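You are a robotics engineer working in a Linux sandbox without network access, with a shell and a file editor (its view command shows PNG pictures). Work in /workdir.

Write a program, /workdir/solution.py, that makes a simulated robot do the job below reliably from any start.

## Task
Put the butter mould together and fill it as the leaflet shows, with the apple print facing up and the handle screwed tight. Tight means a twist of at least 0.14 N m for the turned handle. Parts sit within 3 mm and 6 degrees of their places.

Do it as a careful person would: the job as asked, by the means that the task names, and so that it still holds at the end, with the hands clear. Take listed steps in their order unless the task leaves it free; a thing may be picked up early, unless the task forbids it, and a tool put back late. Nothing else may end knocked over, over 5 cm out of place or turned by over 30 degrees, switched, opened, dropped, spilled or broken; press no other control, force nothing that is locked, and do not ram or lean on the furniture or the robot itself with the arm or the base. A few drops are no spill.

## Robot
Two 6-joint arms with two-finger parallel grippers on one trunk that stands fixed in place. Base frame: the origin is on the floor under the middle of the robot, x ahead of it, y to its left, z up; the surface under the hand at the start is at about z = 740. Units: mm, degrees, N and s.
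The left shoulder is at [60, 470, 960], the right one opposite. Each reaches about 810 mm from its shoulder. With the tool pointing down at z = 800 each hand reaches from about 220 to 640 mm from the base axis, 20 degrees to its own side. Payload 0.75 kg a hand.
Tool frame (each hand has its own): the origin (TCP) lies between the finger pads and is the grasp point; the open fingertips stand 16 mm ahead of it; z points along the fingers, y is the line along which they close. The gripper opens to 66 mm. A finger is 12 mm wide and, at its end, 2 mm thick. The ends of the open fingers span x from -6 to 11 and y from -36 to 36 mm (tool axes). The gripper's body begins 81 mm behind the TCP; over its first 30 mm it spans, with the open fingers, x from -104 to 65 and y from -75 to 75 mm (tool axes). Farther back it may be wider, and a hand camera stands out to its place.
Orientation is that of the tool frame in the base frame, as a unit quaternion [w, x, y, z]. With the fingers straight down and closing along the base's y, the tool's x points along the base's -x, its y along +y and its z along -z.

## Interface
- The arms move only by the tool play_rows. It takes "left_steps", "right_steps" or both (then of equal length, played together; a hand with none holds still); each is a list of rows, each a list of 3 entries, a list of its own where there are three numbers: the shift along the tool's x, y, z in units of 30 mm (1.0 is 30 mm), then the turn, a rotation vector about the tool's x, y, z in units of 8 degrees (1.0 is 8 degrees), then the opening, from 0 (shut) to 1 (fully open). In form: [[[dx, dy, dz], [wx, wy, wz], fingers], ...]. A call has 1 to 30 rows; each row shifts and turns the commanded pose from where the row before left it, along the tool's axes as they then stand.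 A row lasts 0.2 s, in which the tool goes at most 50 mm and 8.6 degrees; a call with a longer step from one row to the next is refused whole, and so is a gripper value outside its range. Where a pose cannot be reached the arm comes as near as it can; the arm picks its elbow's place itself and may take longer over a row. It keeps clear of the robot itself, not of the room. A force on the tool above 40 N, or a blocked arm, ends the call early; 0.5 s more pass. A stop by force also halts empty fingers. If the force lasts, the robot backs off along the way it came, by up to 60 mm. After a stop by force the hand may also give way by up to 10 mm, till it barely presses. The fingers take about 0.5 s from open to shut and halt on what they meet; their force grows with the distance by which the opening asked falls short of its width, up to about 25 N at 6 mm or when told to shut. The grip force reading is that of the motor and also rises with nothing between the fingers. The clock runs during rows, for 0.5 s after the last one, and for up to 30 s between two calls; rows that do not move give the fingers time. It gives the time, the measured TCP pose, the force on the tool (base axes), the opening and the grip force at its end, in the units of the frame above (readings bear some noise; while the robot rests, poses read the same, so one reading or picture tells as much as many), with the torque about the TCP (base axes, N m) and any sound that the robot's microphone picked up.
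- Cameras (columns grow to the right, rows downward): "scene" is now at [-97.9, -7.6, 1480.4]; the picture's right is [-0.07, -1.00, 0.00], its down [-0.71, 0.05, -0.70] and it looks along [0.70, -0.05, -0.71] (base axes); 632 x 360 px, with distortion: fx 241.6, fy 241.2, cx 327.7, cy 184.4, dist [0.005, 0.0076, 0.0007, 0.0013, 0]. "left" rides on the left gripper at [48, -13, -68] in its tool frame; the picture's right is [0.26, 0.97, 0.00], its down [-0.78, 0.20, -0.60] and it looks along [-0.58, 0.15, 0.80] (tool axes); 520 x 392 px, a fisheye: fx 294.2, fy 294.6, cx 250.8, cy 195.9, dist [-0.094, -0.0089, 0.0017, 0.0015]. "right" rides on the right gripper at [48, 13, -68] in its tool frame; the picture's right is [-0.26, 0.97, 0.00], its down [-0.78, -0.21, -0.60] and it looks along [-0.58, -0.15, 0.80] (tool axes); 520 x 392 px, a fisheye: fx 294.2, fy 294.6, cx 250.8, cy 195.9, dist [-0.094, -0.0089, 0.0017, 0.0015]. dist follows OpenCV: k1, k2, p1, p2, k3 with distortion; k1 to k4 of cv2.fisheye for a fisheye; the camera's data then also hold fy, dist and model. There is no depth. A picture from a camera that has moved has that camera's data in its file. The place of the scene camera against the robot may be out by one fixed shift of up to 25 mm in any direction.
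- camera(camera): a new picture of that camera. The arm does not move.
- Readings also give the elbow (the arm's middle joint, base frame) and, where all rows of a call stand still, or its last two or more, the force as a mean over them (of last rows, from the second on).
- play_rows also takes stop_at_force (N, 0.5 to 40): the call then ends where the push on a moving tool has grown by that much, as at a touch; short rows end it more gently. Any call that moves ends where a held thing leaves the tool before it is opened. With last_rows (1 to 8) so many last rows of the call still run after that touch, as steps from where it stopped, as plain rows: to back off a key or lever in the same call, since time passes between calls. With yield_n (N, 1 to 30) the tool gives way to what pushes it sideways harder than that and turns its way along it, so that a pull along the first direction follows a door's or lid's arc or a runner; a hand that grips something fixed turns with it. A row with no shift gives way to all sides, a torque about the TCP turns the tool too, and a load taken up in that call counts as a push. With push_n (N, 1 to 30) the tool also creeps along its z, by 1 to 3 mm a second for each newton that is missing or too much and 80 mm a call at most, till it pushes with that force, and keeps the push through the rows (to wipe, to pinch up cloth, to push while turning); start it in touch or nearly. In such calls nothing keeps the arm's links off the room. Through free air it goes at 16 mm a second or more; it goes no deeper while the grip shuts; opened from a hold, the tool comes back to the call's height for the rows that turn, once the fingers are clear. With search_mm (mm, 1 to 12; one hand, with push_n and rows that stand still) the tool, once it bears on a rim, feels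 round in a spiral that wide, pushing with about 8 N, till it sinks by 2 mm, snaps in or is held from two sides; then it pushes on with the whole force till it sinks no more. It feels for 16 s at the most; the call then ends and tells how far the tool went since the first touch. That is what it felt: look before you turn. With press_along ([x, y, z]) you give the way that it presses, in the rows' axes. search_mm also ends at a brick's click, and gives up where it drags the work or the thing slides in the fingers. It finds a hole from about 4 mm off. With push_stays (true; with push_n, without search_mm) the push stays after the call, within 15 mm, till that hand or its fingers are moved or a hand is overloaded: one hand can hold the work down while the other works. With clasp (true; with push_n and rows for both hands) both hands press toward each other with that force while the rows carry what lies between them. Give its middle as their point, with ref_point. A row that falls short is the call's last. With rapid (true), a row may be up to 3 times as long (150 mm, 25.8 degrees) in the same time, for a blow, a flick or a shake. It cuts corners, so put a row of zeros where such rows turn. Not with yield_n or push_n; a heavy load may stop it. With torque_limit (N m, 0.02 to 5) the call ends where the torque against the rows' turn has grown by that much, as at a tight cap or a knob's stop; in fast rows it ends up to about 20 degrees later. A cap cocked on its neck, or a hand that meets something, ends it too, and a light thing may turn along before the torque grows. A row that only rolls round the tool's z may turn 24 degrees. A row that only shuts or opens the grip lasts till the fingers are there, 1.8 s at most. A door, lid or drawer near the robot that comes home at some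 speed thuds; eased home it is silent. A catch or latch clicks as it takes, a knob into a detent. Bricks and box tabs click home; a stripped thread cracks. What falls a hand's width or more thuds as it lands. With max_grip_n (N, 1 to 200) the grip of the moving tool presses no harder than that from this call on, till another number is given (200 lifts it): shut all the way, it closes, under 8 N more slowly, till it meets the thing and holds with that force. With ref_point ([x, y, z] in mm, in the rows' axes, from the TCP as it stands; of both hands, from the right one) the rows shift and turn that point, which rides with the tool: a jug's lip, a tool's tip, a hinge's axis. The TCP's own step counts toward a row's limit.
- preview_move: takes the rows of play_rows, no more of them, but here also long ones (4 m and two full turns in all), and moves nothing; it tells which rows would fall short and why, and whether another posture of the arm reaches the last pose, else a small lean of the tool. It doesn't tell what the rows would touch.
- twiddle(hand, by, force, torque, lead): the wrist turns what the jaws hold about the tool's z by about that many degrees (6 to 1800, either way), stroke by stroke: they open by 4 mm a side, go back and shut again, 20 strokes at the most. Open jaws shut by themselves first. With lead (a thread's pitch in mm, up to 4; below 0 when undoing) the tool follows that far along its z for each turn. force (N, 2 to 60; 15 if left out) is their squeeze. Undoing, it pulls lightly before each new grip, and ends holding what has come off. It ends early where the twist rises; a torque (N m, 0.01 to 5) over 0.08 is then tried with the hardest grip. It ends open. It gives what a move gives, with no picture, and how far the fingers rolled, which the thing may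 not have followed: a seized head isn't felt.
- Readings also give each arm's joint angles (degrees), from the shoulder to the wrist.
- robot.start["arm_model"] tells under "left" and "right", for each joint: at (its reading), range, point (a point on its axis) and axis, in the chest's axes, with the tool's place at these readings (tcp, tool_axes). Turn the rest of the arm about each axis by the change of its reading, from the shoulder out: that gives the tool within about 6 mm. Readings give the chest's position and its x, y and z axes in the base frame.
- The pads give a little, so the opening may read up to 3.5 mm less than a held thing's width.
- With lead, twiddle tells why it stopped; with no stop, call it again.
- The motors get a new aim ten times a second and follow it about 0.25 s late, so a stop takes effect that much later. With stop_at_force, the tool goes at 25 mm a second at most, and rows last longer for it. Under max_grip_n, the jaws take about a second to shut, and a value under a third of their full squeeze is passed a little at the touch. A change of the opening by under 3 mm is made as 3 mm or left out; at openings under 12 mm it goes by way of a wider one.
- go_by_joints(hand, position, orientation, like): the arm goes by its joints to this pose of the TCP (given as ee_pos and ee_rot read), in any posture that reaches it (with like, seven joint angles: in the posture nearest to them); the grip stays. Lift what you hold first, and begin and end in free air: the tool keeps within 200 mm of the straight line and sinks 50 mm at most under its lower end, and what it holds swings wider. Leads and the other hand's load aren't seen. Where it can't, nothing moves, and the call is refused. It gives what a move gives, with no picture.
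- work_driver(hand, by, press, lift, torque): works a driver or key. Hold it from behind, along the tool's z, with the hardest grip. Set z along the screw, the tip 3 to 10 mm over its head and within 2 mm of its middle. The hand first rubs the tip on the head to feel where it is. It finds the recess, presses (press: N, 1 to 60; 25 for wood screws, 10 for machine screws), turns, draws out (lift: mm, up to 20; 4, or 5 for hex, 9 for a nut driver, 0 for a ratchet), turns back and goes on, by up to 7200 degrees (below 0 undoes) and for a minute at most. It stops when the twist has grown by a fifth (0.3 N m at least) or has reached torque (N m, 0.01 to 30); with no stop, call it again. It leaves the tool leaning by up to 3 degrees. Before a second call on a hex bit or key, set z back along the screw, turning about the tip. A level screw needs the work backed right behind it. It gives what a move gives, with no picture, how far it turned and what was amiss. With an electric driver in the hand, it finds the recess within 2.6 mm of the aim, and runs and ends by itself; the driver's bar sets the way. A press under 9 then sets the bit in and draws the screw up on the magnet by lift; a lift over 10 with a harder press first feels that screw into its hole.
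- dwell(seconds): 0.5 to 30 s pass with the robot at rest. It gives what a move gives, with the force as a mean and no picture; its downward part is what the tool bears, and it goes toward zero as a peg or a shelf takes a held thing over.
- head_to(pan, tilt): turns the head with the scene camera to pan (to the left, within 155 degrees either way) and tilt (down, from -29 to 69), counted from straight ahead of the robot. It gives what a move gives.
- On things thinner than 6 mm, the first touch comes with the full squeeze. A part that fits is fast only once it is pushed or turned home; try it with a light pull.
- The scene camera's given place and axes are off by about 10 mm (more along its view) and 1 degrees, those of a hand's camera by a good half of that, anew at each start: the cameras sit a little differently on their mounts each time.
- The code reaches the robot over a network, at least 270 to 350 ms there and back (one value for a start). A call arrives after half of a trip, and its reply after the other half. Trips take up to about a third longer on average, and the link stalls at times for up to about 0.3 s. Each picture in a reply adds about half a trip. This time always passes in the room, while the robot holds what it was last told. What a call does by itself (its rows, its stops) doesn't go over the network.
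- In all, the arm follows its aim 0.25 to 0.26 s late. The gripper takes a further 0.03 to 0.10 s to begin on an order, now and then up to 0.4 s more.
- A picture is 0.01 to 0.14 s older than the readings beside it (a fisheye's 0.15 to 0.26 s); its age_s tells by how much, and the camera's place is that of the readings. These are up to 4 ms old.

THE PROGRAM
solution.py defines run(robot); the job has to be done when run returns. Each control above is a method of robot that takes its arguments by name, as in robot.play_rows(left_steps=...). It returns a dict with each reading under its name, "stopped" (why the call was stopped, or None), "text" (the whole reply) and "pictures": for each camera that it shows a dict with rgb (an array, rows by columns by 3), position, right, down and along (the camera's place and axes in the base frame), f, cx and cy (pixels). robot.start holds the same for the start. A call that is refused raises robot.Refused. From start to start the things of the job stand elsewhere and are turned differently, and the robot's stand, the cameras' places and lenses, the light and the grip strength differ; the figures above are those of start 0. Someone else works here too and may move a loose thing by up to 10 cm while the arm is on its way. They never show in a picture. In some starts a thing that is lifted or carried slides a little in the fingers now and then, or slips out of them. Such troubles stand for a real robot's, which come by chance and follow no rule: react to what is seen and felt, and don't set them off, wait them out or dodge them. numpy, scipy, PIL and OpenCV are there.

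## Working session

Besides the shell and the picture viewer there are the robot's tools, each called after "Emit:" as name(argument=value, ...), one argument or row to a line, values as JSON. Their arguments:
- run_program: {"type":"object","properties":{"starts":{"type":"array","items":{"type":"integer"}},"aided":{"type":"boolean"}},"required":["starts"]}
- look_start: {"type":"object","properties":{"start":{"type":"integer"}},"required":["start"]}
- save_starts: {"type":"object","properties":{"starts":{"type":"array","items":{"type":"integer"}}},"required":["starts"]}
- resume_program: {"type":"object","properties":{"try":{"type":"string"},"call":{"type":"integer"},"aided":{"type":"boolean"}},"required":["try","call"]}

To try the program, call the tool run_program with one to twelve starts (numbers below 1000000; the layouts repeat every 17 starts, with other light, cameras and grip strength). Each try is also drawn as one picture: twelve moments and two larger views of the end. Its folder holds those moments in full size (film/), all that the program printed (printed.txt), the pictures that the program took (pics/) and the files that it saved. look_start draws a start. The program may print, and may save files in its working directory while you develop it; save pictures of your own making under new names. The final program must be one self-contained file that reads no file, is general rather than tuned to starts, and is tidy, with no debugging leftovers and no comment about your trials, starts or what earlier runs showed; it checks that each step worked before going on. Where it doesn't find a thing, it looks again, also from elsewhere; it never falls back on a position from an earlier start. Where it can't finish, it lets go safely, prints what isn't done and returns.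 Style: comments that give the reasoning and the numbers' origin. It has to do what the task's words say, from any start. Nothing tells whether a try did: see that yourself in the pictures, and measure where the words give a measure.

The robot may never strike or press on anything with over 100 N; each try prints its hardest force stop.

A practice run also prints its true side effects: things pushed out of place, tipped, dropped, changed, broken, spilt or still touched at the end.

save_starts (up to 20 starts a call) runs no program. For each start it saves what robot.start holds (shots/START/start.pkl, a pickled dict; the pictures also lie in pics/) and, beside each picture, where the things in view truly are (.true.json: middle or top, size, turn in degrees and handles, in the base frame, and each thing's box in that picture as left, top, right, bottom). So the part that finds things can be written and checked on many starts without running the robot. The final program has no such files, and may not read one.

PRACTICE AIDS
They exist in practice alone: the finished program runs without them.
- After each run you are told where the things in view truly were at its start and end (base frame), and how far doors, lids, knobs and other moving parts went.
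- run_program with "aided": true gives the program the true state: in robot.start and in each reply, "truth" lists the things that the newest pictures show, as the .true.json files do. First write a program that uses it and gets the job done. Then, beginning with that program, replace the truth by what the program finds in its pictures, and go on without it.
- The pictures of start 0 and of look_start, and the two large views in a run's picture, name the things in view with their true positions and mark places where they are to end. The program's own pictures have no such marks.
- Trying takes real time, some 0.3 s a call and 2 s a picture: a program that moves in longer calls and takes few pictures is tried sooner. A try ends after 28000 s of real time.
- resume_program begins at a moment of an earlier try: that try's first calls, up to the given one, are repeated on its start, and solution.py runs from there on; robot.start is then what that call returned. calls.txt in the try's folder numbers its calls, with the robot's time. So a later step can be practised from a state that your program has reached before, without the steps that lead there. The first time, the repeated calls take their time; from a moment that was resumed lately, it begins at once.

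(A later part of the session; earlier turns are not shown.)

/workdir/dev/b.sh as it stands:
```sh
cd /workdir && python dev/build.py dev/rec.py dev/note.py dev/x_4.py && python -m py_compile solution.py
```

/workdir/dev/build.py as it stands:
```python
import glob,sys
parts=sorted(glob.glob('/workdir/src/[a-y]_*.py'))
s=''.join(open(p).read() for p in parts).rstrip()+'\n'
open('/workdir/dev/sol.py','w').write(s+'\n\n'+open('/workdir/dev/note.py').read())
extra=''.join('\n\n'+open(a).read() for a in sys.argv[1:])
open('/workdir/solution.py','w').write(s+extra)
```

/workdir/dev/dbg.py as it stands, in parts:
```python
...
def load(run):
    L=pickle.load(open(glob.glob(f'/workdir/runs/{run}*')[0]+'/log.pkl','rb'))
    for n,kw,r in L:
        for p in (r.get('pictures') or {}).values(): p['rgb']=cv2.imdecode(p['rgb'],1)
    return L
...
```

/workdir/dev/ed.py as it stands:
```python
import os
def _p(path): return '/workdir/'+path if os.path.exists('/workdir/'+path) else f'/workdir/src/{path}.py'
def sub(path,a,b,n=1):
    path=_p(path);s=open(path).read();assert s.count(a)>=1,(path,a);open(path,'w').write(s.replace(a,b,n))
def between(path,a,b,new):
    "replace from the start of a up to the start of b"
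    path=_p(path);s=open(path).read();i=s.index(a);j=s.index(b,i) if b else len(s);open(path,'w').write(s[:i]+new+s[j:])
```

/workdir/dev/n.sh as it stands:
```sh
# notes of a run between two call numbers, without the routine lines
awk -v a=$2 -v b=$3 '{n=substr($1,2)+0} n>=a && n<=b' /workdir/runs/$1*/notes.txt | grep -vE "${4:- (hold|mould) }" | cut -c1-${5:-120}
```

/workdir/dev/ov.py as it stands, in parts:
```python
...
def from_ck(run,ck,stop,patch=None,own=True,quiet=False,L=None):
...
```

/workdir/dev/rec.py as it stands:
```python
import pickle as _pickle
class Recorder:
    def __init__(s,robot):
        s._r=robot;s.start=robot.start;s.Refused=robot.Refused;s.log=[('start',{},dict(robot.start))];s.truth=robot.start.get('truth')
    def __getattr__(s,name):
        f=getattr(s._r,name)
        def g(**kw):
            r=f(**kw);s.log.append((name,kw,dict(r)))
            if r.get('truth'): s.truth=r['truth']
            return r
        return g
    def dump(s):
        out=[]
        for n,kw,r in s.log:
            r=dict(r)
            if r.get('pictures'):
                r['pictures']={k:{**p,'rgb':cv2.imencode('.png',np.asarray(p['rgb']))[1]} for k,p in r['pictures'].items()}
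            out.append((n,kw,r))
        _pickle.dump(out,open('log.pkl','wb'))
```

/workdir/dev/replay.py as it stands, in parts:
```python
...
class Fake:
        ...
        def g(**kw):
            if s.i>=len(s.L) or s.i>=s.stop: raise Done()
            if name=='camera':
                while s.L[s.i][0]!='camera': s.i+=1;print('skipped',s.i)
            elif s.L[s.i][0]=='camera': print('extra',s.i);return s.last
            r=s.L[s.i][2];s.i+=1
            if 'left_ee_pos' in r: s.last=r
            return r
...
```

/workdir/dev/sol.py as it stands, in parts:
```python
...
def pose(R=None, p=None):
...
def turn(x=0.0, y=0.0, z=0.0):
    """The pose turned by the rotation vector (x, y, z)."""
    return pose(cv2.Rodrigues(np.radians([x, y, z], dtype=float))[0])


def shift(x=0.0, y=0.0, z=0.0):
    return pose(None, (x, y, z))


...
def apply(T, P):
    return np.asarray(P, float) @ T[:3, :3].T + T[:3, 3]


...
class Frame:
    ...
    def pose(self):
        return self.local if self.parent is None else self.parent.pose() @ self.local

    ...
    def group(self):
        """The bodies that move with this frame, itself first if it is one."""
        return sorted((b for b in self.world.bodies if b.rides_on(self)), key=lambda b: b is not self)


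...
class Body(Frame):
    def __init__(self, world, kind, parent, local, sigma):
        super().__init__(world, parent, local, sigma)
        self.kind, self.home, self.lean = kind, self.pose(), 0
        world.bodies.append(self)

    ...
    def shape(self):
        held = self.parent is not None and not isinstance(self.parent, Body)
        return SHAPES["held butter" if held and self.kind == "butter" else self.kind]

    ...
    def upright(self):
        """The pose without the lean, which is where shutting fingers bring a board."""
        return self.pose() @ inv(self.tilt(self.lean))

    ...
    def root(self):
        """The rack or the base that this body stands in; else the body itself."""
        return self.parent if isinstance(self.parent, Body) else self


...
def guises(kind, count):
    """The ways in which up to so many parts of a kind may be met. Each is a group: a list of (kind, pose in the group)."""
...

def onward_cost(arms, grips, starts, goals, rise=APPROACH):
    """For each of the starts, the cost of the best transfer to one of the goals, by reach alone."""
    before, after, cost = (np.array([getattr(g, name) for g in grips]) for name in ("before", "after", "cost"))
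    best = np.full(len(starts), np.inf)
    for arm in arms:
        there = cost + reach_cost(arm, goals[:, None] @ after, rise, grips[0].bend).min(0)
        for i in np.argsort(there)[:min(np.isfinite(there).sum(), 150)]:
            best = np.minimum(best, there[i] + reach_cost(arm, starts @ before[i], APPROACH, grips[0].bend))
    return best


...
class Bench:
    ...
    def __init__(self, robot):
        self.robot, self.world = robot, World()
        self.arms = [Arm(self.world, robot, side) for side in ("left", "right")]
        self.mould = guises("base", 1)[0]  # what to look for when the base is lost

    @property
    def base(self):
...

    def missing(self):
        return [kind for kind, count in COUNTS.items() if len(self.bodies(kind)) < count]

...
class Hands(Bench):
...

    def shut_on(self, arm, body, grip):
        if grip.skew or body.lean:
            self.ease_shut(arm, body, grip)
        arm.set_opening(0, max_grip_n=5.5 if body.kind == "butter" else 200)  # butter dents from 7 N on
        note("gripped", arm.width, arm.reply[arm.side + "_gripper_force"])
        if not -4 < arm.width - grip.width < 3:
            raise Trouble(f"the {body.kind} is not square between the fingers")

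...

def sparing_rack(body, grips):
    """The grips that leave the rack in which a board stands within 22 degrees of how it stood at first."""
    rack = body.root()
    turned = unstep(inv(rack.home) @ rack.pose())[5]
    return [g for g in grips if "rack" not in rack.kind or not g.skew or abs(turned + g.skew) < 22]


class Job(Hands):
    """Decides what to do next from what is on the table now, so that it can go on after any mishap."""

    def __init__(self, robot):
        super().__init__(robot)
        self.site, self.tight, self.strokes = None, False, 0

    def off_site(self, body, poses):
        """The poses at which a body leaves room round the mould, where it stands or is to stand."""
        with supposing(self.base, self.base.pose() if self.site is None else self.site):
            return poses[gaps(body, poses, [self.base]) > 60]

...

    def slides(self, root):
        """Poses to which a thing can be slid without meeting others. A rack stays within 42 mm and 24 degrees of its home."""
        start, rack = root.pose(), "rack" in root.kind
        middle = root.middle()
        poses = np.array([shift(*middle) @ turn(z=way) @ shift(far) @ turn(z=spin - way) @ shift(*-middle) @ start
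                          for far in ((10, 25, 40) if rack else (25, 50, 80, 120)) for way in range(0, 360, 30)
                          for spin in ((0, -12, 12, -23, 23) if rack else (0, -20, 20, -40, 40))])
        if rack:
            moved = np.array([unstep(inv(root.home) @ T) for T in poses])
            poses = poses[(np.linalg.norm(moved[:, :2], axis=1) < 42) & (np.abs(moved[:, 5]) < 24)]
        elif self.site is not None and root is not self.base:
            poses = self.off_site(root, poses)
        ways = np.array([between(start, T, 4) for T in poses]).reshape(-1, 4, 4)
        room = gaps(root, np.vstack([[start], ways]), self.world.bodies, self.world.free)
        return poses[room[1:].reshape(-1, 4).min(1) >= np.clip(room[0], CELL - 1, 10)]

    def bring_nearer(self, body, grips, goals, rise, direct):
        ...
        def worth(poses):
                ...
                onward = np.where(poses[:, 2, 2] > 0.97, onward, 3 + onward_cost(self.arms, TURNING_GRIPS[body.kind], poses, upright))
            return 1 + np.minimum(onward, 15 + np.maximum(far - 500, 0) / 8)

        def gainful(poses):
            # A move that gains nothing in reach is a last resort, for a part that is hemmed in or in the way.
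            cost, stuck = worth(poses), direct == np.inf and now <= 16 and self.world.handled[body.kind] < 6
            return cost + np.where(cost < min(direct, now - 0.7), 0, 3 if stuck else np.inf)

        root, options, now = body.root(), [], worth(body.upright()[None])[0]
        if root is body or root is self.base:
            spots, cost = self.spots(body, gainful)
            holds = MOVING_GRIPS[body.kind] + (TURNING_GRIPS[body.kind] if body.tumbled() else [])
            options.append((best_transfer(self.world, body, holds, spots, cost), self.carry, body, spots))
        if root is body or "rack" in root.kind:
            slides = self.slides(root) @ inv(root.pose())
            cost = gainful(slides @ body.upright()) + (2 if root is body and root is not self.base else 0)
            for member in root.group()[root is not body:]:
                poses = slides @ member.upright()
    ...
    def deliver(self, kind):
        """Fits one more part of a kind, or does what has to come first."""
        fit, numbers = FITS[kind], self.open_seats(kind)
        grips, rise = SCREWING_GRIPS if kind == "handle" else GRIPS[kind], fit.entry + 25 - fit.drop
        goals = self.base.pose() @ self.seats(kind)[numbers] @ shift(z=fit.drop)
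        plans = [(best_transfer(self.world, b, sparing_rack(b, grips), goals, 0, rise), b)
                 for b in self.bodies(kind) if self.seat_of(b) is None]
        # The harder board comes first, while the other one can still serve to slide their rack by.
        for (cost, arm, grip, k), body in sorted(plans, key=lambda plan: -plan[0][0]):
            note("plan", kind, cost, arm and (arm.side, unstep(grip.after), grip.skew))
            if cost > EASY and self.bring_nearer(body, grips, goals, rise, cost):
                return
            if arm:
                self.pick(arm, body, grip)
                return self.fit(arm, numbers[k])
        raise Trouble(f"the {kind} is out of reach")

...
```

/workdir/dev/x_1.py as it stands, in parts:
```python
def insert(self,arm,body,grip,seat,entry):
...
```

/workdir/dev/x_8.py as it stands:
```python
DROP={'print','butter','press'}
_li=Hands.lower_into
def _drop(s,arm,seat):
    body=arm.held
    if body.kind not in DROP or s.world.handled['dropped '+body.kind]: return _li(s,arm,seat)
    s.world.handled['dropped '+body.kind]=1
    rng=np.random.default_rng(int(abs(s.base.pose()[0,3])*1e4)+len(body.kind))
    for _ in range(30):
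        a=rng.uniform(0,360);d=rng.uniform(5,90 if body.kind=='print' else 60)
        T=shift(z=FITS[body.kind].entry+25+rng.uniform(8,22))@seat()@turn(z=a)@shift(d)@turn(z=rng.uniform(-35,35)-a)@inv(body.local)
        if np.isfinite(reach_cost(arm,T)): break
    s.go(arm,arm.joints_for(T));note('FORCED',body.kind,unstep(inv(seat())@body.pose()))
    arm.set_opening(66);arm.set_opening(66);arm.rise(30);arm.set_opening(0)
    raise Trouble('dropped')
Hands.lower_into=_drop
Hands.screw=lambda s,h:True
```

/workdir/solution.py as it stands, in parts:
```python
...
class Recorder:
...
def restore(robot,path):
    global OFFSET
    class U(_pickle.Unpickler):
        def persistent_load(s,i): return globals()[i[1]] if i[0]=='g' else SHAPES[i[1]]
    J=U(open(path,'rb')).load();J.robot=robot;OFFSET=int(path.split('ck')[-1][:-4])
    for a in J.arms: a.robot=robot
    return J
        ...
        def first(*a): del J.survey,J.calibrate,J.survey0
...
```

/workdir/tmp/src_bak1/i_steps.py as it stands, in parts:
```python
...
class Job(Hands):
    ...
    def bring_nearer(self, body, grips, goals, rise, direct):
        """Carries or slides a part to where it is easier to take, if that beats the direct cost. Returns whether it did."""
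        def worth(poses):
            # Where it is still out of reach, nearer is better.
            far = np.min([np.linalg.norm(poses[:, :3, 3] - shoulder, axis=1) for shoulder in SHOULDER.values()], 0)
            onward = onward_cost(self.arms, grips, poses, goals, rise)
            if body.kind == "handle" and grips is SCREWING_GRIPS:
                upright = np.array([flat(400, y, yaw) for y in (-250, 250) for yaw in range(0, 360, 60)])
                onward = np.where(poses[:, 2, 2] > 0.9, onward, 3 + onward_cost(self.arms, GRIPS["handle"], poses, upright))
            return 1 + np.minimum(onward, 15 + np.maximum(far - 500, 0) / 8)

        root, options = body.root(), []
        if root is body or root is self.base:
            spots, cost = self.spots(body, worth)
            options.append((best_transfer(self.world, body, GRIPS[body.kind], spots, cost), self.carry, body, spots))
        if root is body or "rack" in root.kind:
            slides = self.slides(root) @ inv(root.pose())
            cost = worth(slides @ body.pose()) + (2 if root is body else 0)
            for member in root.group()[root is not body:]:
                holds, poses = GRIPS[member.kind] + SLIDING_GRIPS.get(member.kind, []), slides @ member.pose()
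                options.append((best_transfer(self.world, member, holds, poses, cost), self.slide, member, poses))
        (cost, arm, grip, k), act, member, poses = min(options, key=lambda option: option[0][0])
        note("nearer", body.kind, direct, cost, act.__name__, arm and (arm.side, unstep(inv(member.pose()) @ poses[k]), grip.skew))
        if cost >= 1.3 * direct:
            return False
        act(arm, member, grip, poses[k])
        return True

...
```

```bash
cd /workdir/dev && cat > rk.py <<'EOF'
from ov import *
run,ck,stop=sys.argv[1],int(sys.argv[2]),int(sys.argv[3])
def patch(G):
    bn=G['Job'].bring_nearer
    def f(s,body,grips,goals,rise,direct):
        inv,unstep=G['inv'],G['unstep'];root=body.root()
        print('rack',unstep(root.pose()).round(1),'moved',unstep(inv(root.home)@root.pose()).round(1))
        for m in root.group()[1:]: print('  member',m is body,unstep(m.local).round(1),m.pose()[:3,3].round(0))
        P=s.slides(root);sl=P@inv(root.pose());print(len(P),'slides')
        for name,gr in(('all',grips),('square',[g for g in grips if not g.skew])):
            c=G['onward_cost'](s.arms,gr,sl@body.upright(),goals,rise)
            for i in np.argsort(c)[:6]: print('    ',name,c[i].round(2),unstep(inv(root.pose())@P[i]).round(1)[[0,1,5]],unstep(inv(root.home)@P[i]).round(1)[[0,1,5]])
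        return bn(s,body,grips,goals,rise,direct)
    G['Job'].bring_nearer=f
from_ck(run,ck,stop,patch,False,False)
EOF
python rk.py 039_start52 211 236 2>&1 | cut -c1-150
```

```text
[211] plan end inf None
rack [ 605.6 -164.6  740.    -0.     0.   111.8] moved [-1.2 -1.3  0.  -0.   0.  -2.2]
  member True [ -0.  -26.6   8.    0.1  -0.1  89.8] [ 630. -155.  748.]
  member False [ -0.   25.7   8.    0.2   0.3 -90.2] [ 582. -174.  748.]
144 slides
     all 2.63 [ -5.7  39.6 -12. ] [ -5.4  38.5 -14.2]
     all 3.04 [ 14.9  37.1 -12. ] [ 15.1  35.3 -14.2]
     all 3.84 [-5.7 39.6 23. ] [-5.4 38.5 20.8]
     all 4.6 [-24.7  31.4 -12. ] [-24.7  31.1 -14.2]
     all 4.9 [-24.7  31.4  23. ] [-24.7  31.1  20.8]
     all inf [ -3.7  -9.3 -12. ] [ -5.2 -10.4 -14.2]
     square 5.66 [ -5.7  39.6 -12. ] [ -5.4  38.5 -14.2]
     square 6.18 [ 14.9  37.1 -12. ] [ 15.1  35.3 -14.2]
     square inf [-3.7 -9.3  0. ] [ -5.2 -10.4  -2.2]
     square inf [ -3.7  -9.3 -12. ] [ -5.2 -10.4 -14.2]
     square inf [ 1.4 -9.9  0. ] [ -0.1 -11.2  -2.2]
     square inf [  1.4  -9.9 -12. ] [ -0.1 -11.2 -14.2]
[211] nearer end inf 6.26 slide right [-39.0 -0.5 -0.2 0.1 0.0 -12.0] -25
[215] confirm end 0.82 [-2.5 1.2 0.7 0.0 -0.5 0.1]
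[218] confirm end 0.81 [0.3 0.3 0.7 -0.0 -0.0 0.0]
[221] at grip [1.5 0.2 -1.7 -0.0 0.1 -0.0]
[230] gripped 8.8 33.2
[235] confirm end 0.82 [-0.6 2.9 0.5 -0.0 -0.3 0.3]
[235] plan end inf None
rack [ 568.6 -170.7  739.9    0.1    0.1  100.1] moved [  8.3  35.1  -0.1   0.2  -0.  -13.9]
  member True [ -0.2 -26.1   9.1  10.3 -10.3  89.3] [ 594. -166.  749.]
  member False [-11.7  25.8   8.   -0.   -0.  -90.1] [ 545. -187.  748.]
54 slides
     all 2.72 [-9.8  1.8 -0. ] [ -0.8  39.2 -13.9]
     all 3.15 [ 9.4  3.4 -0. ] [ 18.3  36.1 -13.9]
     all 3.73 [-9.4 -3.4 -0. ] [ -1.6  34.  -13.9]
     all 4.44 [-23.5  -8.5  -0. ] [-16.5  32.5 -13.9]
     all 4.52 [ 9.8 -1.8 -0. ] [ 17.5  31.  -13.9]
     all 5.39 [-6.4 -7.6 -0. ] [  0.2  29.2 -13.9]
     square 5.11 [-9.8  1.8 -0. ] [ -0.8  39.2 -13.9]
     square 6.48 [ 9.4  3.4 -0. ] [ 18.3  36.1 -13.9]
     square inf [-1.8 -9.8 -0. ] [  4.3  26.  -13.9]
     square inf [-1.8 -9.8 12. ] [ 4.3 26.  -1.9]
     square inf [ 3.4 -9.4 12. ] [ 9.4 25.1 -1.9]
     square inf [ 3.4 -9.4 23. ] [ 9.4 25.1  9.1]
[235] nearer end inf 6.83 slide right [-1.7 -9.8 -0.0 -0.0 -0.0 -0.0] 0
```

```bash
cd /workdir && grep -n "home" src/*.py && cat > tmp/e4.py <<'EOF'
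import sys;sys.path.insert(0,'/workdir/dev')
from ed import *
sub('d_world','self.kind, self.home, self.lean = kind, self.pose(), 0','self.kind, self.lean = kind, 0')
sub('h_job','''        self.mould = guises("base", 1)[0]  # what to look for when the base is lost
''','''        self.mould = guises("base", 1)[0]  # what to look for when the base is lost
        self.homes = {}  # for each kind of thing, its pose when it was first touched
''')
sub('h_job','''    def missing(self):
''','''    def home(self, rack):
        """Where a rack stood before it was touched. Found anew, it may be known the other way round."""
        home = self.homes.get(rack.kind, rack.pose())
        return home if home[:3, 0] @ rack.pose()[:3, 0] > 0 else home @ turn(z=180)

    def missing(self):
''')
sub('h_job','''    def shut_on(self, arm, body, grip):
''','''    def shut_on(self, arm, body, grip):
        self.homes.setdefault(body.root().kind, body.root().pose())
''')
between('i_steps','def sparing_rack','class Job','')
sub('i_steps','''    def off_site(self, body, poses):
''','''    def sparing_rack(self, body, grips):
        """The grips that leave the rack in which a board stands within 22 degrees of how it stood at first."""
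        rack = body.root()
        turned = unstep(inv(self.home(rack)) @ rack.pose())[5]
        return [g for g in grips if "rack" not in rack.kind or not g.skew or abs(turned + g.skew) < 22]

    def off_site(self, body, poses):
''')
sub('i_steps','sparing_rack(b, grips), goals','self.sparing_rack(b, grips), goals')
between('i_steps','    def slides(self, root):','        ways = np.array','''    def slides(self, root):
        """Poses to which a thing can be slid without meeting others. A rack has to end within 50 mm and
        30 degrees of its home; 40 and 24 leave room for errors."""
        start, rack = root.pose(), "rack" in root.kind
        origin = self.home(root) if rack else start
        middle = apply(origin, root.shape.middle)
        poses = np.array([shift(*middle) @ turn(z=way) @ shift(far) @ turn(z=spin - way) @ shift(*-middle) @ origin
                          for far in ((10, 25, 40) if rack else (25, 50, 80, 120)) for way in range(0, 360, 30)
                          for spin in ((0, -12, 12, -24, 24) if rack else (0, -20, 20, -40, 40))])
        if self.site is not None and root is not self.base and not rack:
            poses = self.off_site(root, poses)
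''')
sub('i_steps','''        root, options, now = body.root(), [], worth(body.upright()[None])[0]
''','''        root, options = body.root(), []
        if "rack" in root.kind:  # the slide may use up the turn that the rack is allowed
            grips = [g for g in grips if not g.skew]
        now = worth(body.upright()[None])[0]
''')
EOF
cp -r src tmp/src_bak5; python tmp/e4.py; sh dev/b.sh; cd dev; timeout 560 python kin.py 0 1 3 6 7 9 10 12 13 2>&1 | grep -E "layout|end|side|done|TROUBLE|LOOP" | cut -c1-150
```

```text
src/d_world.py:81:        self.kind, self.home, self.lean = kind, self.pose(), 0
src/i_steps.py:9:    turned = unstep(inv(rack.home) @ rack.pose())[5]
src/i_steps.py:40:        """Poses to which a thing can be slid without meeting others. A rack stays within 42 mm and 24 degrees of its home."""
src/i_steps.py:47:            moved = np.array([unstep(inv(root.home) @ T) for T in poses])
layout 0
   nearer side inf 1.55 slide left [20.5 -36.5 0.0 0.0 0.0 24.0] 0
   done 17 acts 3545 rows 6 s
layout 1
   nearer end inf 4.64 slide right [-37.3 5.1 0.0 0.0 0.0 -24.0] -25
   done 15 acts 3230 rows 4 s
layout 3
   plan end 2.54 right [-0.0 -8.4 61.7 -104.1 104.1 37.9] 0
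   done 15 acts 3248 rows 5 s
layout 6
   plan side 5.7 left [32.5 -0.0 66.0 -171.7 0.0 54.1] 12
   nearer side 5.7 1.58 slide left [-5.4 -33.8 0.0 0.0 0.0 24.0] 0
   done 16 acts 3319 rows 5 s
layout 7
   plan end 3.93 right [-0.0 -1.8 69.3 -100.8 100.8 41.8] -15
   nearer end 3.93 2.42 slide right [-34.5 -4.9 0.0 0.0 0.0 -24.0] 0
   done 15 acts 3250 rows 5 s
layout 9
   plan end 3.35 right [-0.0 -1.7 69.7 -104.1 104.1 37.9] -15
   nearer end 3.35 2.48 slide right [-10.7 -27.1 0.0 0.0 0.0 -24.0] 0
   done 16 acts 3341 rows 5 s
layout 10
   plan end 6.67 right [-0.0 -11.7 68.8 -97.5 97.5 45.5] -15
   nearer end 6.67 4.32 slide right [-31.3 -11.1 0.0 0.0 0.0 -24.0] -15
   done 18 acts 3757 rows 6 s
layout 12
   plan end 4.77 right [-0.0 -11.7 68.8 -97.5 97.5 45.5] -15
   nearer end 4.77 4.33 slide right [-10.1 -27.3 0.0 0.0 0.0 -24.0] 0
   done 16 acts 3493 rows 5 s
layout 13
   plan end 5.71 right [-0.0 -1.8 69.3 -100.8 100.8 41.8] -15
   nearer end 5.71 1.44 slide right [-37.5 6.5 0.0 0.0 0.0 -24.0] 0
   done 17 acts 3521 rows 5 s
```

```bash
cd /workdir && sed -i "s/^DROP=.*/DROP={'side','clamp'}/" dev/x_8.py && sed -i "s/    for a in J.arms: a.robot=robot\n    return J/X/" dev/x_4.py && python - <<'EOF'
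import sys;sys.path.insert(0,'/workdir/dev')
from ed import *
sub('dev/x_4.py',"J=U(open(path,'rb')).load();","J=U(open(path,'rb')).load();J.__dict__.setdefault('homes',{});")
EOF
cp solution.py tmp/sol_good_039.py; python dev/build.py dev/rec.py dev/note.py dev/x_4.py dev/x_8.py && python -m py_compile solution.py && cat dev/note.py
```

```text
np.set_printoptions(suppress=True,linewidth=170,precision=1)
def _f(x):
    if isinstance(x,(float,np.floating)): return round(float(x),2)
    if isinstance(x,dict): return ' '.join(f'{k}:{_f(v)}' for k,v in x.items())
    if isinstance(x,tuple): return ' '.join(str(_f(v)) for v in x)
    if isinstance(x,np.ndarray): return '['+' '.join(f'{v:.1f}' for v in x.ravel())+']'
    return x
ROBOT=None
def note(*a):
    line=' '.join(str(v) for v in [f'[{len(ROBOT.log)-1+globals().get("OFFSET",0) if ROBOT else 0}]',*[_f(x) for x in a]])
    real=ROBOT is not None and type(ROBOT._r).__name__!="Fake"
    if real: open('notes.txt','a').write(line+'\n')
    if not real or str(a[0]).isupper(): print(line[:150])
```

Emit:
run_program(
  starts=[86,72,79,82,77,80],
)

```text
start 86: the program ran to its end; ended at 1740 s after 525 calls; force stops 0; side effects: none; picture: runs/040_start86/film.png
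truly, at the start (base frame, mm): mould base middle [437.0, 31.0, 756.0], turned 19.0 degrees; apple print board middle [381.0, 293.0, 746.0], turned 98.0 degrees; grooved side middle [500.0, 330.0, 786.0], turned -105.0 degrees; end board middle [594.0, -162.0, 781.0], turned 22.0 degrees; mould clamp middle [596.0, 86.0, 759.0], turned 178.0 degrees; grooved side middle [554.0, 315.0, 786.0], turned 75.0 degrees; end board middle [642.0, -142.0, 781.0], turned 22.0 degrees; mould clamp middle [246.0, -109.0, 759.0], turned 134.0 degrees; butter block middle [740.0, -382.0, 762.0], turned -139.0 degrees; pressing board middle [394.0, 482.0, 755.0], turned -42.0 degrees; turned handle middle [364.0, -219.0, 757.0], turned -16.0 degrees; butter slate middle [445.0, -170.0, 743.0], turned -90.0 degrees; short rack middle [618.0, -152.0, 750.0], turned -68.0 degrees
truly, at the end (base frame, mm): mould base middle [337.0, 29.0, 756.0], turned -14.0 degrees; grooved side middle [346.0, 63.0, 792.0], turned 166.0 degrees; end board middle [283.0, 43.0, 797.0], turned -14.0 degrees; mould clamp middle [409.0, 11.0, 824.0], turned -14.0 degrees; grooved side middle [329.0, -5.0, 792.0], turned -14.0 degrees; end board middle [393.0, 15.0, 797.0], turned -14.0 degrees; mould clamp middle [266.0, 47.0, 824.0], turned 166.0 degrees; pressing board middle [338.0, 28.0, 835.0], turned -14.0 degrees; turned handle middle [338.0, 28.0, 861.0], turned -13.0 degrees
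[119] FORCED side [-40.2 19.5 62.7 0.3 -0.6 -6.1]
[123] TROUBLE dropped
[160] AGAIN side [-1.2 0.9 3.8 -0.1 2.4 0.0]
[297] FORCED clamp [13.5 -23.5 60.0 0.3 -0.3 14.7]
[302] TROUBLE dropped
[326] TROUBLE the clamp is not square between the fingers
[334] LOST clamp
[448] WEDGED 52.4 57.0
The mould is put together and filled, and its handle is tight.

start 72: the program ran to its end; ended at 1904 s after 593 calls; force stops 0; side effects: none; picture: runs/040_start72/film.png
truly, at the start (base frame, mm): mould base middle [374.0, 115.0, 756.0], turned 38.0 degrees; apple print board middle [436.0, 331.0, 746.0], turned 19.0 degrees; grooved side middle [559.0, 313.0, 786.0], turned -107.0 degrees; end board middle [569.0, -162.0, 781.0], turned -9.0 degrees; mould clamp middle [604.0, -282.0, 759.0], turned -179.0 degrees; grooved side middle [613.0, 297.0, 786.0], turned 73.0 degrees; end board middle [620.0, -170.0, 781.0], turned -9.0 degrees; mould clamp middle [570.0, 24.0, 759.0], turned 131.0 degrees; butter block middle [249.0, -219.0, 762.0], turned 20.0 degrees; pressing board middle [439.0, 455.0, 755.0], turned 47.0 degrees; turned handle middle [734.0, -342.0, 757.0], turned 97.0 degrees; butter slate middle [445.0, -170.0, 743.0], turned -90.0 degrees; short rack middle [595.0, -166.0, 750.0], turned -99.0 degrees; long rack middle [586.0, 305.0, 750.0], turned -107.0 degrees
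truly, at the end (base frame, mm): mould base middle [322.0, 6.0, 756.0], turned 0.0 degrees; apple print board middle [322.0, 6.0, 770.0], turned 0.0 degrees; grooved side middle [323.0, 42.0, 792.0], turned -180.0 degrees; end board middle [266.0, 6.0, 797.0], turned 180.0 degrees; mould clamp middle [249.0, 7.0, 823.0], turned -180.0 degrees; grooved side middle [323.0, -30.0, 792.0], turned 0.0 degrees; end board middle [379.0, 6.0, 797.0], turned 0.0 degrees; mould clamp middle [397.0, 6.0, 823.0], turned 0.0 degrees; pressing board middle [323.0, 6.0, 835.0], turned 0.0 degrees; turned handle middle [323.0, 6.0, 861.0], turned 9.0 degrees
[119] FORCED side [-13.1 2.1 62.8 -0.4 0.8 -34.2]
[124] TROUBLE dropped
[217] AGAIN side [0.8 -1.7 3.9 -0.2 -3.0 -0.2]
[317] FORCED clamp [4.3 -7.8 64.4 -0.2 0.2 14.7]
[321] TROUBLE dropped
[335] STRAIGHTEN left
[356] TROUBLE the clamp is not where it was
[364] LOST clamp
[393] TROUBLE the clamp is not seen in the hand
[403] TROUBLE the clamp is not where it was
The mould is put together and filled, and its handle is tight.

start 79: the program ran to its end; ended at 849 s after 281 calls; force stops 0; side effects: none; picture: runs/040_start79/film.png
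truly, at the start (base frame, mm): mould base middle [449.0, 53.0, 756.0], turned -178.0 degrees; apple print board middle [451.0, 317.0, 746.0], turned 7.0 degrees; grooved side middle [564.0, 354.0, 786.0], turned -105.0 degrees; end board middle [567.0, -200.0, 781.0], turned 3.0 degrees; mould clamp middle [663.0, -327.0, 759.0], turned 95.0 degrees; grooved side middle [618.0, 340.0, 786.0], turned 75.0 degrees; end board middle [619.0, -197.0, 781.0], turned 3.0 degrees; mould clamp middle [566.0, -398.0, 759.0], turned -49.0 degrees; butter block middle [318.0, -191.0, 762.0], turned -145.0 degrees; pressing board middle [461.0, 495.0, 755.0], turned 108.0 degrees; turned handle middle [449.0, -62.0, 757.0], turned 72.0 degrees; butter slate middle [445.0, -170.0, 743.0], turned -90.0 degrees; short rack middle [593.0, -198.0, 750.0], turned -87.0 degrees
truly, at the end (base frame, mm): mould base middle [320.0, -62.0, 756.0], turned 90.0 degrees; apple print board middle [320.0, -62.0, 770.0], turned -90.0 degrees; grooved side middle [561.0, 355.0, 786.0], turned -105.0 degrees; end board middle [567.0, -200.0, 781.0], turned 3.0 degrees; mould clamp middle [663.0, -327.0, 759.0], turned 95.0 degrees; grooved side middle [208.0, -76.0, 746.0], turned -84.0 degrees; end board middle [619.0, -197.0, 781.0], turned 3.0 degrees; mould clamp middle [566.0, -398.0, 759.0], turned -49.0 degrees; butter block middle [308.0, -266.0, 762.0], turned 180.0 degrees; pressing board middle [461.0, 495.0, 755.0], turned 108.0 degrees; turned handle middle [449.0, -62.0, 757.0], turned 72.0 degrees
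[166] FORCED side [18.2 -12.6 73.5 1.3 0.6 -32.1]
[171] TROUBLE dropped
[278] TROUBLE not to be found: side
Stopped: not to be found: side. Not done: the side is not in place; the end is not in place; the clamp is not in place; the butter is not in place; the press is not in place; the handle is not in place; the handle is not tight.

start 82: the program ran to its end; ended at 1525 s after 453 calls; force stops 0; side effects: none; picture: runs/040_start82/film.png
truly, at the start (base frame, mm): mould base middle [517.0, 34.0, 756.0], turned 164.0 degrees; apple print board middle [457.0, 332.0, 746.0], turned -63.0 degrees; grooved side middle [585.0, 245.0, 786.0], turned -70.0 degrees; end board middle [632.0, -192.0, 781.0], turned -32.0 degrees; mould clamp middle [582.0, -338.0, 759.0], turned 70.0 degrees; grooved side middle [637.0, 264.0, 786.0], turned 110.0 degrees; end board middle [676.0, -220.0, 781.0], turned -32.0 degrees; mould clamp middle [303.0, -179.0, 759.0], turned -168.0 degrees; butter block middle [470.0, -190.0, 769.0], turned -164.0 degrees; pressing board middle [289.0, 317.0, 755.0], turned -140.0 degrees; turned handle middle [419.0, -416.0, 757.0], turned -166.0 degrees; butter slate middle [466.0, -151.0, 743.0], turned -107.0 degrees; short rack middle [654.0, -206.0, 750.0], turned -122.0 degrees
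truly, at the end (base frame, mm): mould base middle [332.0, -3.0, 756.0], turned 151.0 degrees; apple print board middle [333.0, -3.0, 770.0], turned 151.0 degrees; grooved side middle [315.0, -35.0, 792.0], turned -29.0 degrees; end board middle [283.0, 24.0, 797.0], turned -29.0 degrees; mould clamp middle [574.0, -30.0, 745.0], turned -55.0 degrees; grooved side middle [350.0, 28.0, 792.0], turned 151.0 degrees; end board middle [382.0, -31.0, 797.0], turned -29.0 degrees; mould clamp middle [397.0, -40.0, 823.0], turned -29.0 degrees; butter block middle [470.0, -190.0, 769.0], turned -164.0 degrees; pressing board middle [289.0, 317.0, 755.0], turned -140.0 degrees; turned handle middle [419.0, -416.0, 757.0], turned -166.0 degrees
[81] TROUBLE the print is not where it was
[89] LOST print
[129] FORCED side [-17.7 2.9 72.6 0.3 1.7 23.5]
[134] TROUBLE dropped
[283] AGAIN end [1.1 15.8 62.7 8.8 -0.4 0.0]
[309] STRAIGHTEN left
[342] FORCED clamp [-14.9 -13.0 75.4 -0.7 0.5 -34.8]
[346] TROUBLE dropped
[385] TROUBLE the clamp is out of reach
[393] TROUBLE the clamp is out of reach
[401] TROUBLE the clamp is out of reach
[409] TROUBLE the clamp is out of reach
[417] TROUBLE the clamp is out of reach
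[425] TROUBLE the clamp is out of reach
[433] TROUBLE the clamp is out of reach
[441] TROUBLE the clamp is out of reach
[449] TROUBLE the clamp is out of reach
Stopped: the clamp is out of reach. Not done: the clamp is not in place; the butter is not in place; the press is not in place; the handle is not in place; the handle is not tight.

start 77: the program ran to its end; ended at 3353 s after 1134 calls; force stops 0; side effects: none; picture: runs/040_start77/film.png
truly, at the start (base frame, mm): mould base middle [552.0, 60.0, 756.0], turned -87.0 degrees; apple print board middle [287.0, 219.0, 746.0], turned -94.0 degrees; grooved side middle [502.0, 346.0, 786.0], turned -123.0 degrees; end board middle [610.0, -139.0, 781.0], turned -11.0 degrees; mould clamp middle [395.0, -377.0, 759.0], turned -128.0 degrees; grooved side middle [549.0, 315.0, 786.0], turned 57.0 degrees; end board middle [661.0, -148.0, 781.0], turned -11.0 degrees; mould clamp middle [742.0, -282.0, 759.0], turned -42.0 degrees; butter block middle [409.0, 129.0, 762.0], turned -58.0 degrees; pressing board middle [287.0, 436.0, 755.0], turned 30.0 degrees; turned handle middle [548.0, -133.0, 757.0], turned -123.0 degrees; long rack middle [525.0, 330.0, 750.0], turned -123.0 degrees
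truly, at the end (base frame, mm): mould base middle [293.0, -28.0, 756.0], turned -77.0 degrees; apple print board middle [293.0, -28.0, 770.0], turned 102.0 degrees; grooved side middle [303.0, -263.0, 778.0], turned -32.0 degrees; end board middle [303.0, -88.0, 797.0], turned -82.0 degrees; mould clamp middle [395.0, -377.0, 759.0], turned -128.0 degrees; grooved side middle [328.0, -20.0, 792.0], turned 103.0 degrees; end board middle [277.0, 26.0, 779.0], turned -78.0 degrees; mould clamp middle [316.0, 112.0, 745.0], turned -72.0 degrees; butter block middle [409.0, 129.0, 762.0], turned -58.0 degrees; pressing board middle [287.0, 436.0, 755.0], turned 30.0 degrees; turned handle middle [548.0, -133.0, 757.0], turned -123.0 degrees
[141] FORCED side [41.0 -10.1 68.6 1.1 0.1 -7.6]
[146] TROUBLE dropped
[164] TROUBLE the side is not where it was
[223] AGAIN side [2.5 0.4 4.9 0.2 -2.3 0.4]
[319] STRAIGHTEN right
[366] AGAIN end [0.9 -6.6 16.8 0.3 -0.3 -0.0]
[379] AGAIN end [-0.7 7.7 17.2 11.2 -0.0 0.6]
[400] STRAIGHTEN right
[419] STRAIGHTEN left
[439] STRAIGHTEN right
[463] STRAIGHTEN left
[475] TROUBLE stopped in row 2 (left hand): the held thing left the tool; the commanded pose is now the measured one
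[483] STRAIGHTEN right
[502] STRAIGHTEN right
[518] STRAIGHTEN right
[535] STRAIGHTEN left
[550] STRAIGHTEN right
[569] STRAIGHTEN right
[589] STRAIGHTEN right
[605] STRAIGHTEN right
[623] STRAIGHTEN left
[643] STRAIGHTEN right
[663] STRAIGHTEN right
[680] STRAIGHTEN right
[697] STRAIGHTEN right
[726] FORCED clamp [-1.5 -6.5 59.1 -0.2 -0.2 18.5]
[730] TROUBLE dropped
[744] STRAIGHTEN right
[762] STRAIGHTEN right
[778] STRAIGHTEN right
[799] STRAIGHTEN right
[816] STRAIGHTEN right
[832] STRAIGHTEN right
[850] STRAIGHTEN right
[868] STRAIGHTEN right
[884] STRAIGHTEN right
[937] TROUBLE the side is not seen in the hand
[955] LOST clamp
[955] LOST end
[986] STRAIGHTEN right
[1021] TROUBLE the side is not seen in the hand
[1038] LOST end
[1131] TROUBLE not to be found: end
Stopped: not to be found: end. Not done: the side is not in place; the end is not in place; the clamp is not in place; the butter is not in place; the press is not in place; the handle is not in place; the handle is not tight.

start 80: the program ran to its end; ended at 780 s after 256 calls; force stops 0; side effects: none; picture: runs/040_start80/film.png
truly, at the start (base frame, mm): mould base middle [487.0, 41.0, 756.0], turned -92.0 degrees; apple print board middle [339.0, 181.0, 746.0], turned 78.0 degrees; grooved side middle [570.0, 269.0, 786.0], turned -57.0 degrees; end board middle [630.0, -121.0, 781.0], turned -12.0 degrees; mould clamp middle [386.0, -363.0, 759.0], turned 138.0 degrees; grooved side middle [617.0, 299.0, 786.0], turned 123.0 degrees; end board middle [681.0, -132.0, 781.0], turned -12.0 degrees; mould clamp middle [633.0, 48.0, 759.0], turned -72.0 degrees; butter block middle [311.0, 13.0, 762.0], turned -157.0 degrees; pressing board middle [423.0, 414.0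, 755.0], turned 84.0 degrees; turned handle middle [576.0, -290.0, 757.0], turned 105.0 degrees; butter slate middle [445.0, -170.0, 743.0], turned -90.0 degrees; short rack middle [655.0, -127.0, 750.0], turned -102.0 degrees
truly, at the end (base frame, mm): mould base middle [324.0, 2.0, 756.0], turned -1.0 degrees; apple print board middle [325.0, 2.0, 770.0], turned 179.0 degrees; grooved side middle [569.0, 269.0, 786.0], turned -57.0 degrees; end board middle [630.0, -121.0, 781.0], turned -12.0 degrees; mould clamp middle [386.0, -363.0, 759.0], turned 138.0 degrees; grooved side middle [315.0, 13.0, 782.0], turned 179.0 degrees; end board middle [681.0, -132.0, 781.0], turned -12.0 degrees; mould clamp middle [633.0, 48.0, 759.0], turned -72.0 degrees; butter block middle [322.0, -163.0, 762.0], turned 179.0 degrees; pressing board middle [423.0, 414.0, 755.0], turned 84.0 degrees; turned handle middle [576.0, -290.0, 757.0], turned 105.0 degrees
[142] FORCED side [-0.8 4.2 51.6 -0.4 -0.3 -4.5]
[147] TROUBLE dropped
[161] LOST print
[254] TROUBLE not to be found: print
Stopped: not to be found: print. Not done: the print is not in place; the side is not in place; the end is not in place; the clamp is not in place; the butter is not in place; the press is not in place; the handle is not in place; the handle is not tight.
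```

```bash
cd /workdir/dev && sh n.sh 040_start77 290 420 ' (hold|mould|wait) ' 130 | head -90
```

```text
[292] at grip [-1.3 -0.7 1.3 -0.0 -0.3 0.1]
[293] gripped 9.0 24.0
[304] hover [-1.0 -0.1 76.6 0.0 0.1 -0.1]
[309] hover [-0.1 -0.3 71.4 -0.2 0.1 -0.2]
[310] down 62 [0.4 -2.0 65.4 -0.4 -0.2 -0.2] [-0.4 -5.1 0.4]
[311] down 53 [1.3 -3.5 54.9 -0.3 -0.2 -0.2] [1.6 4.3 -1.1]
[312] down 44 [0.2 -1.4 45.6 -0.2 -0.4 -0.3] [0.6 3.3 0.0]
[313] down 32 [1.4 -2.3 33.8 -0.4 -0.3 -0.3] [-0.7 -4.0 -2.2]
[314] down 20 [0.5 -1.8 21.0 -0.2 -0.2 -0.0] [-0.7 -1.2 -0.8]
[315] down 15 [0.1 -2.6 15.7 -0.3 -0.0 -0.3] [-1.2 -5.2 -0.7]
[316] end [-0.2 -3.4 14.9 -0.6 -0.1 0.2]
[319] seated end 0.79 [0.1 -1.3 -0.0 -0.5 0.1 0.7] [0, 9]
[319] STRAIGHTEN right
[321] confirm side 0.91 [0.6 0.9 0.1 0.9 -0.0 -0.0]
[324] confirm side 0.91 [0.2 0.6 -0.4 0.3 0.0 -0.1]
[325] at grip [0.5 -0.8 1.5 0.0 0.0 0.1]
[336] plan end 0.25 right [-0.0 -4.6 59.8 -119.3 -119.3 -15.7] 0
[338] confirm end 0.82 [-3.2 -2.3 0.4 -0.0 0.8 -0.5]
[341] confirm end 0.84 [0.2 0.4 0.5 -0.0 -0.0 -0.1]
[345] at grip [-0.7 0.5 0.2 -0.1 0.0 -0.1]
[346] gripped 9.0 24.2
[356] hover [-1.2 1.2 78.8 -0.0 0.1 -0.3]
[359] hover [0.0 0.1 70.4 0.1 -0.0 0.2]
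[360] down 62 [-0.2 0.3 63.7 0.0 0.3 -0.0] [-0.1 -0.2 -0.4]
[361] down 53 [1.1 -0.2 53.7 0.0 0.3 0.0] [-0.3 -0.5 -0.9]
[362] down 44 [-0.0 1.7 44.6 0.0 -0.0 -0.1] [-3.4 -5.4 -1.1]
[363] down 32 [1.3 1.7 33.2 0.1 0.1 -0.2] [-0.1 -1.6 0.5]
[364] down 20 [-0.0 3.2 21.6 0.3 0.2 -0.1] [0.6 2.2 -1.0]
[365] down 15 [1.1 1.9 16.1 0.2 0.1 -0.3] [-1.5 -2.2 -1.3]
[366] end [0.9 -6.6 16.8 0.3 -0.3 -0.0]
[366] AGAIN end [0.9 -6.6 16.8 0.3 -0.3 -0.0]
[370] hover [0.9 0.3 76.3 0.0 -0.0 -0.3]
[372] hover [0.1 0.1 72.0 -0.1 -0.1 0.0]
[373] down 62 [-1.2 3.9 65.6 0.8 0.5 -0.3] [2.1 4.6 3.9]
[374] down 53 [0.8 2.2 56.4 0.5 0.3 -0.1] [-1.6 -2.7 1.1]
[375] down 44 [-0.4 0.6 44.5 0.0 0.1 0.0] [-1.0 -1.1 -2.2]
[376] down 32 [-0.6 0.1 32.2 0.2 0.1 0.1] [-2.3 -2.2 0.6]
[377] down 20 [-0.7 -2.1 20.7 0.1 -0.1 -0.1] [-3.9 -6.9 -0.3]
[378] down 15 [-1.4 -2.4 16.2 0.0 0.2 0.0] [-1.8 0.6 1.5]
[379] end [-0.7 7.7 17.2 11.2 -0.0 0.6]
[379] AGAIN end [-0.7 7.7 17.2 11.2 -0.0 0.6]
[383] hover [0.1 0.3 79.2 0.3 0.6 -0.2]
[388] hover [1.0 1.8 71.9 0.8 -0.0 -0.2]
[390] hover [0.9 0.2 70.4 -0.5 0.0 0.2]
[391] down 62 [0.3 0.5 61.6 -0.1 0.1 -0.1] [2.5 5.1 -0.2]
[392] down 53 [1.0 0.2 54.0 -0.0 0.1 -0.1] [-2.6 -3.0 -1.1]
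[393] down 44 [0.4 1.7 44.1 0.1 0.0 -0.4] [-2.3 -4.1 -0.9]
[394] down 32 [1.0 0.5 31.0 -0.1 -0.1 -0.2] [-2.1 -1.7 -2.8]
[395] down 20 [1.0 0.7 19.7 -0.1 0.0 -0.3] [-2.7 -4.1 -2.7]
[396] down 15 [0.5 1.2 15.1 -0.1 -0.0 -0.4] [1.9 5.7 0.7]
[397] end [0.7 0.9 15.0 -0.2 -0.0 -0.8]
[400] seated end 0.76 [0.8 1.7 2.4 3.9 -0.8 -0.4] [0, 9]
[400] STRAIGHTEN right
[402] confirm side 0.91 [0.8 0.7 -0.3 0.4 0.0 -0.0]
[407] confirm side 0.9 [-0.2 -0.0 -0.1 -0.1 0.0 -0.1]
[408] at grip [-0.3 -0.6 -1.5 0.0 -0.2 0.1]
[419] STRAIGHTEN left
```

```bash
cd /workdir/dev && timeout 500 python ov.py 040_start77 309,319,324,335,359,400 0.85 2>&1 | tail -3
```

```text
(no output)
```

View /workdir/tmp/a.png

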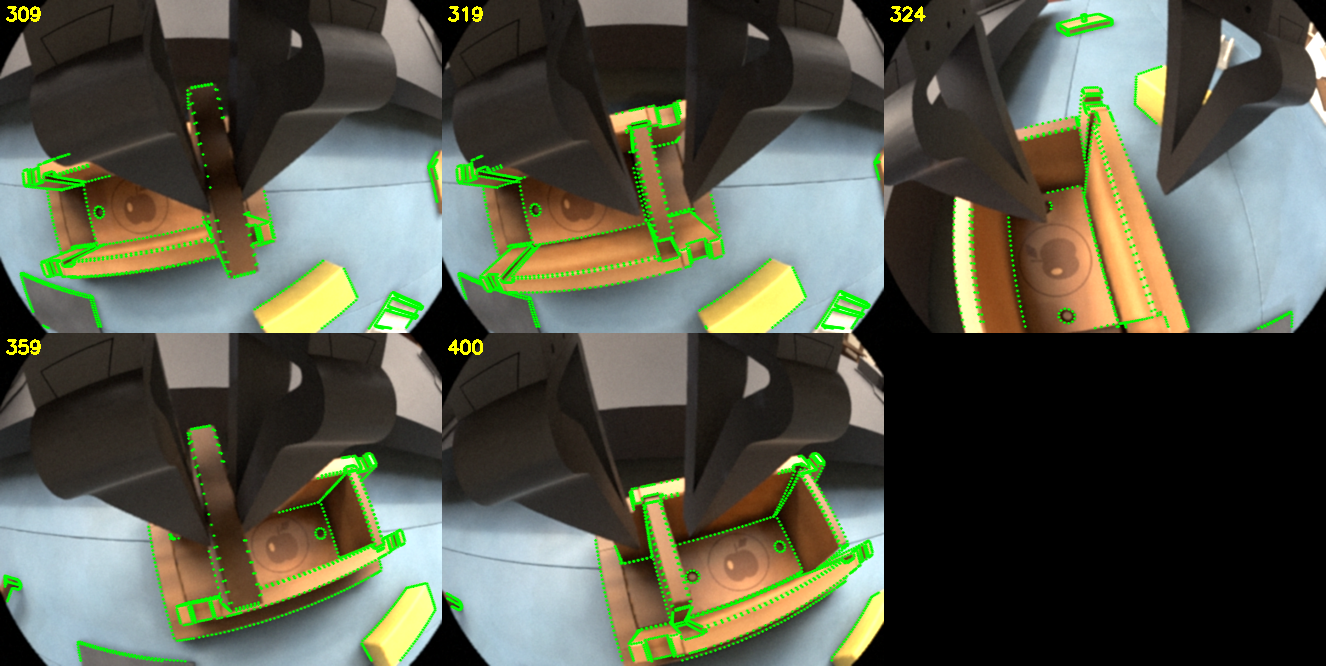

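```bash
cd /workdir/dev && sh n.sh 040_start77 400 540 ' (hold|mould|wait) ' 130 | head -50; timeout 500 python ov.py 040_start77 407,419,426,439,445,463 0.85 2>&1 | tail -3
```

```text
[400] seated end 0.76 [0.8 1.7 2.4 3.9 -0.8 -0.4] [0, 9]
[400] STRAIGHTEN right
[402] confirm side 0.91 [0.8 0.7 -0.3 0.4 0.0 -0.0]
[407] confirm side 0.9 [-0.2 -0.0 -0.1 -0.1 0.0 -0.1]
[408] at grip [-0.3 -0.6 -1.5 0.0 -0.2 0.1]
[419] STRAIGHTEN left
[424] confirm side 0.91 [-1.0 3.3 0.1 1.8 0.1 0.3]
[426] confirm side 0.88 [0.0 0.2 0.3 0.2 0.0 -0.2]
[428] at grip [-0.2 -0.1 -1.2 -0.0 -0.1 0.0]
[439] STRAIGHTEN right
[444] confirm side 0.84 [0.8 -2.2 -0.3 3.8 -0.6 0.2]
[448] confirm side 0.94 [0.6 1.5 0.2 1.3 0.2 -0.2]
[452] at grip [-0.2 -1.5 -1.5 0.0 -0.1 0.1]
[463] STRAIGHTEN left
[468] confirm side 0.88 [-1.3 -4.6 0.7 -3.9 0.6 0.4]
[471] confirm side 0.77 [-0.5 0.3 0.1 0.1 0.2 0.1]
[472] at grip [-0.1 0.5 -2.1 0.1 -0.2 -0.0]
[475] TROUBLE stopped in row 2 (left hand): the held thing left the tool; the commanded pose is now the measured one
[483] STRAIGHTEN right
[487] confirm side 0.9 [-0.6 0.8 -0.2 0.3 0.0 -0.1]
[490] confirm side 0.94 [0.5 0.3 0.2 0.2 0.0 -0.0]
[491] at grip [-1.2 -0.0 -1.3 0.1 -0.1 0.4]
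[502] STRAIGHTEN right
[504] confirm side 0.73 [-0.2 0.1 -1.0 0.4 0.0 -0.2]
[506] confirm side 0.69 [-0.0 0.3 -0.0 0.3 0.0 -0.0]
[507] at grip [0.0 0.4 -1.1 -0.0 0.1 0.1]
[518] STRAIGHTEN right
[520] confirm side 0.92 [-0.4 0.1 -0.1 -0.9 0.1 -0.0]
[522] confirm side 0.92 [0.1 0.2 0.2 0.2 0.0 -0.2]
[524] at grip [0.9 -0.3 0.5 0.0 0.1 -0.4]
[535] STRAIGHTEN left
[540] confirm side 0.86 [-0.5 -4.2 -0.5 -3.5 0.1 0.1]
```

View /workdir/tmp/a.png

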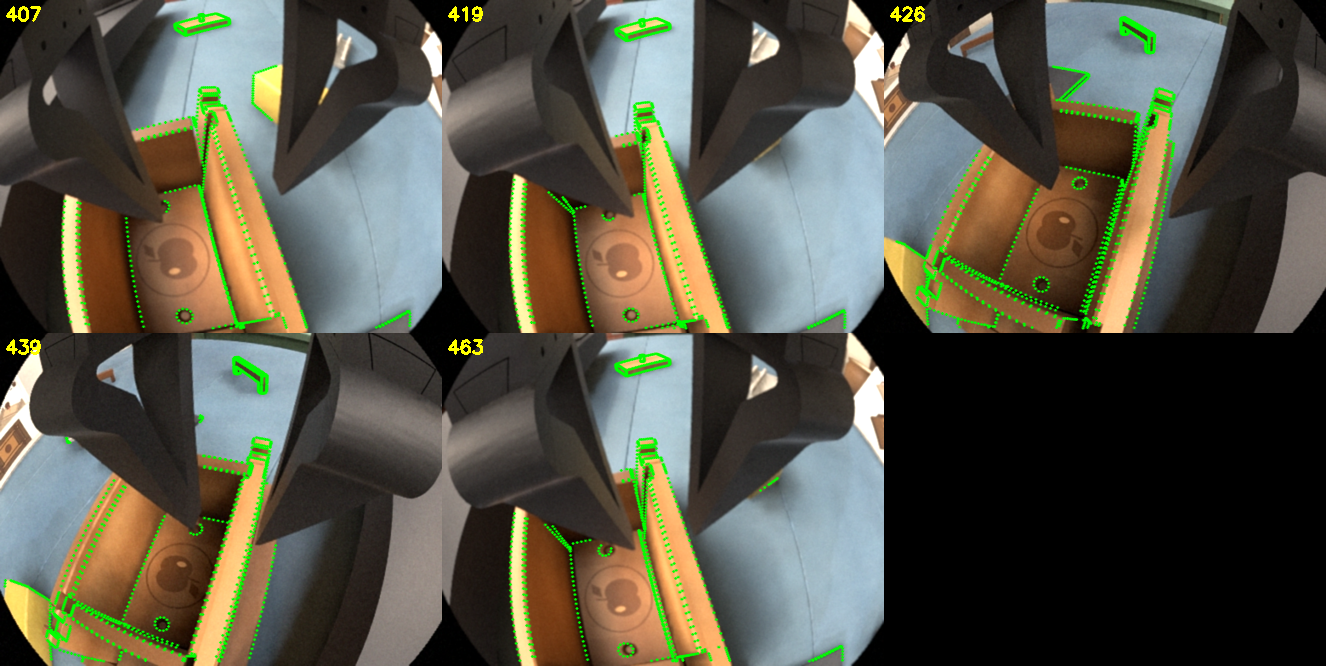

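```bash
cd /workdir && cat > solution.py <<'EOF'
def run(robot):
    r=robot.camera(camera="right")
    for t in r["truth"]:
        if any(k in t["name"] for k in ("base","side","end")): print({k:v for k,v in t.items() if k not in ("box","size")})
EOF
```

```text
(no output)
```

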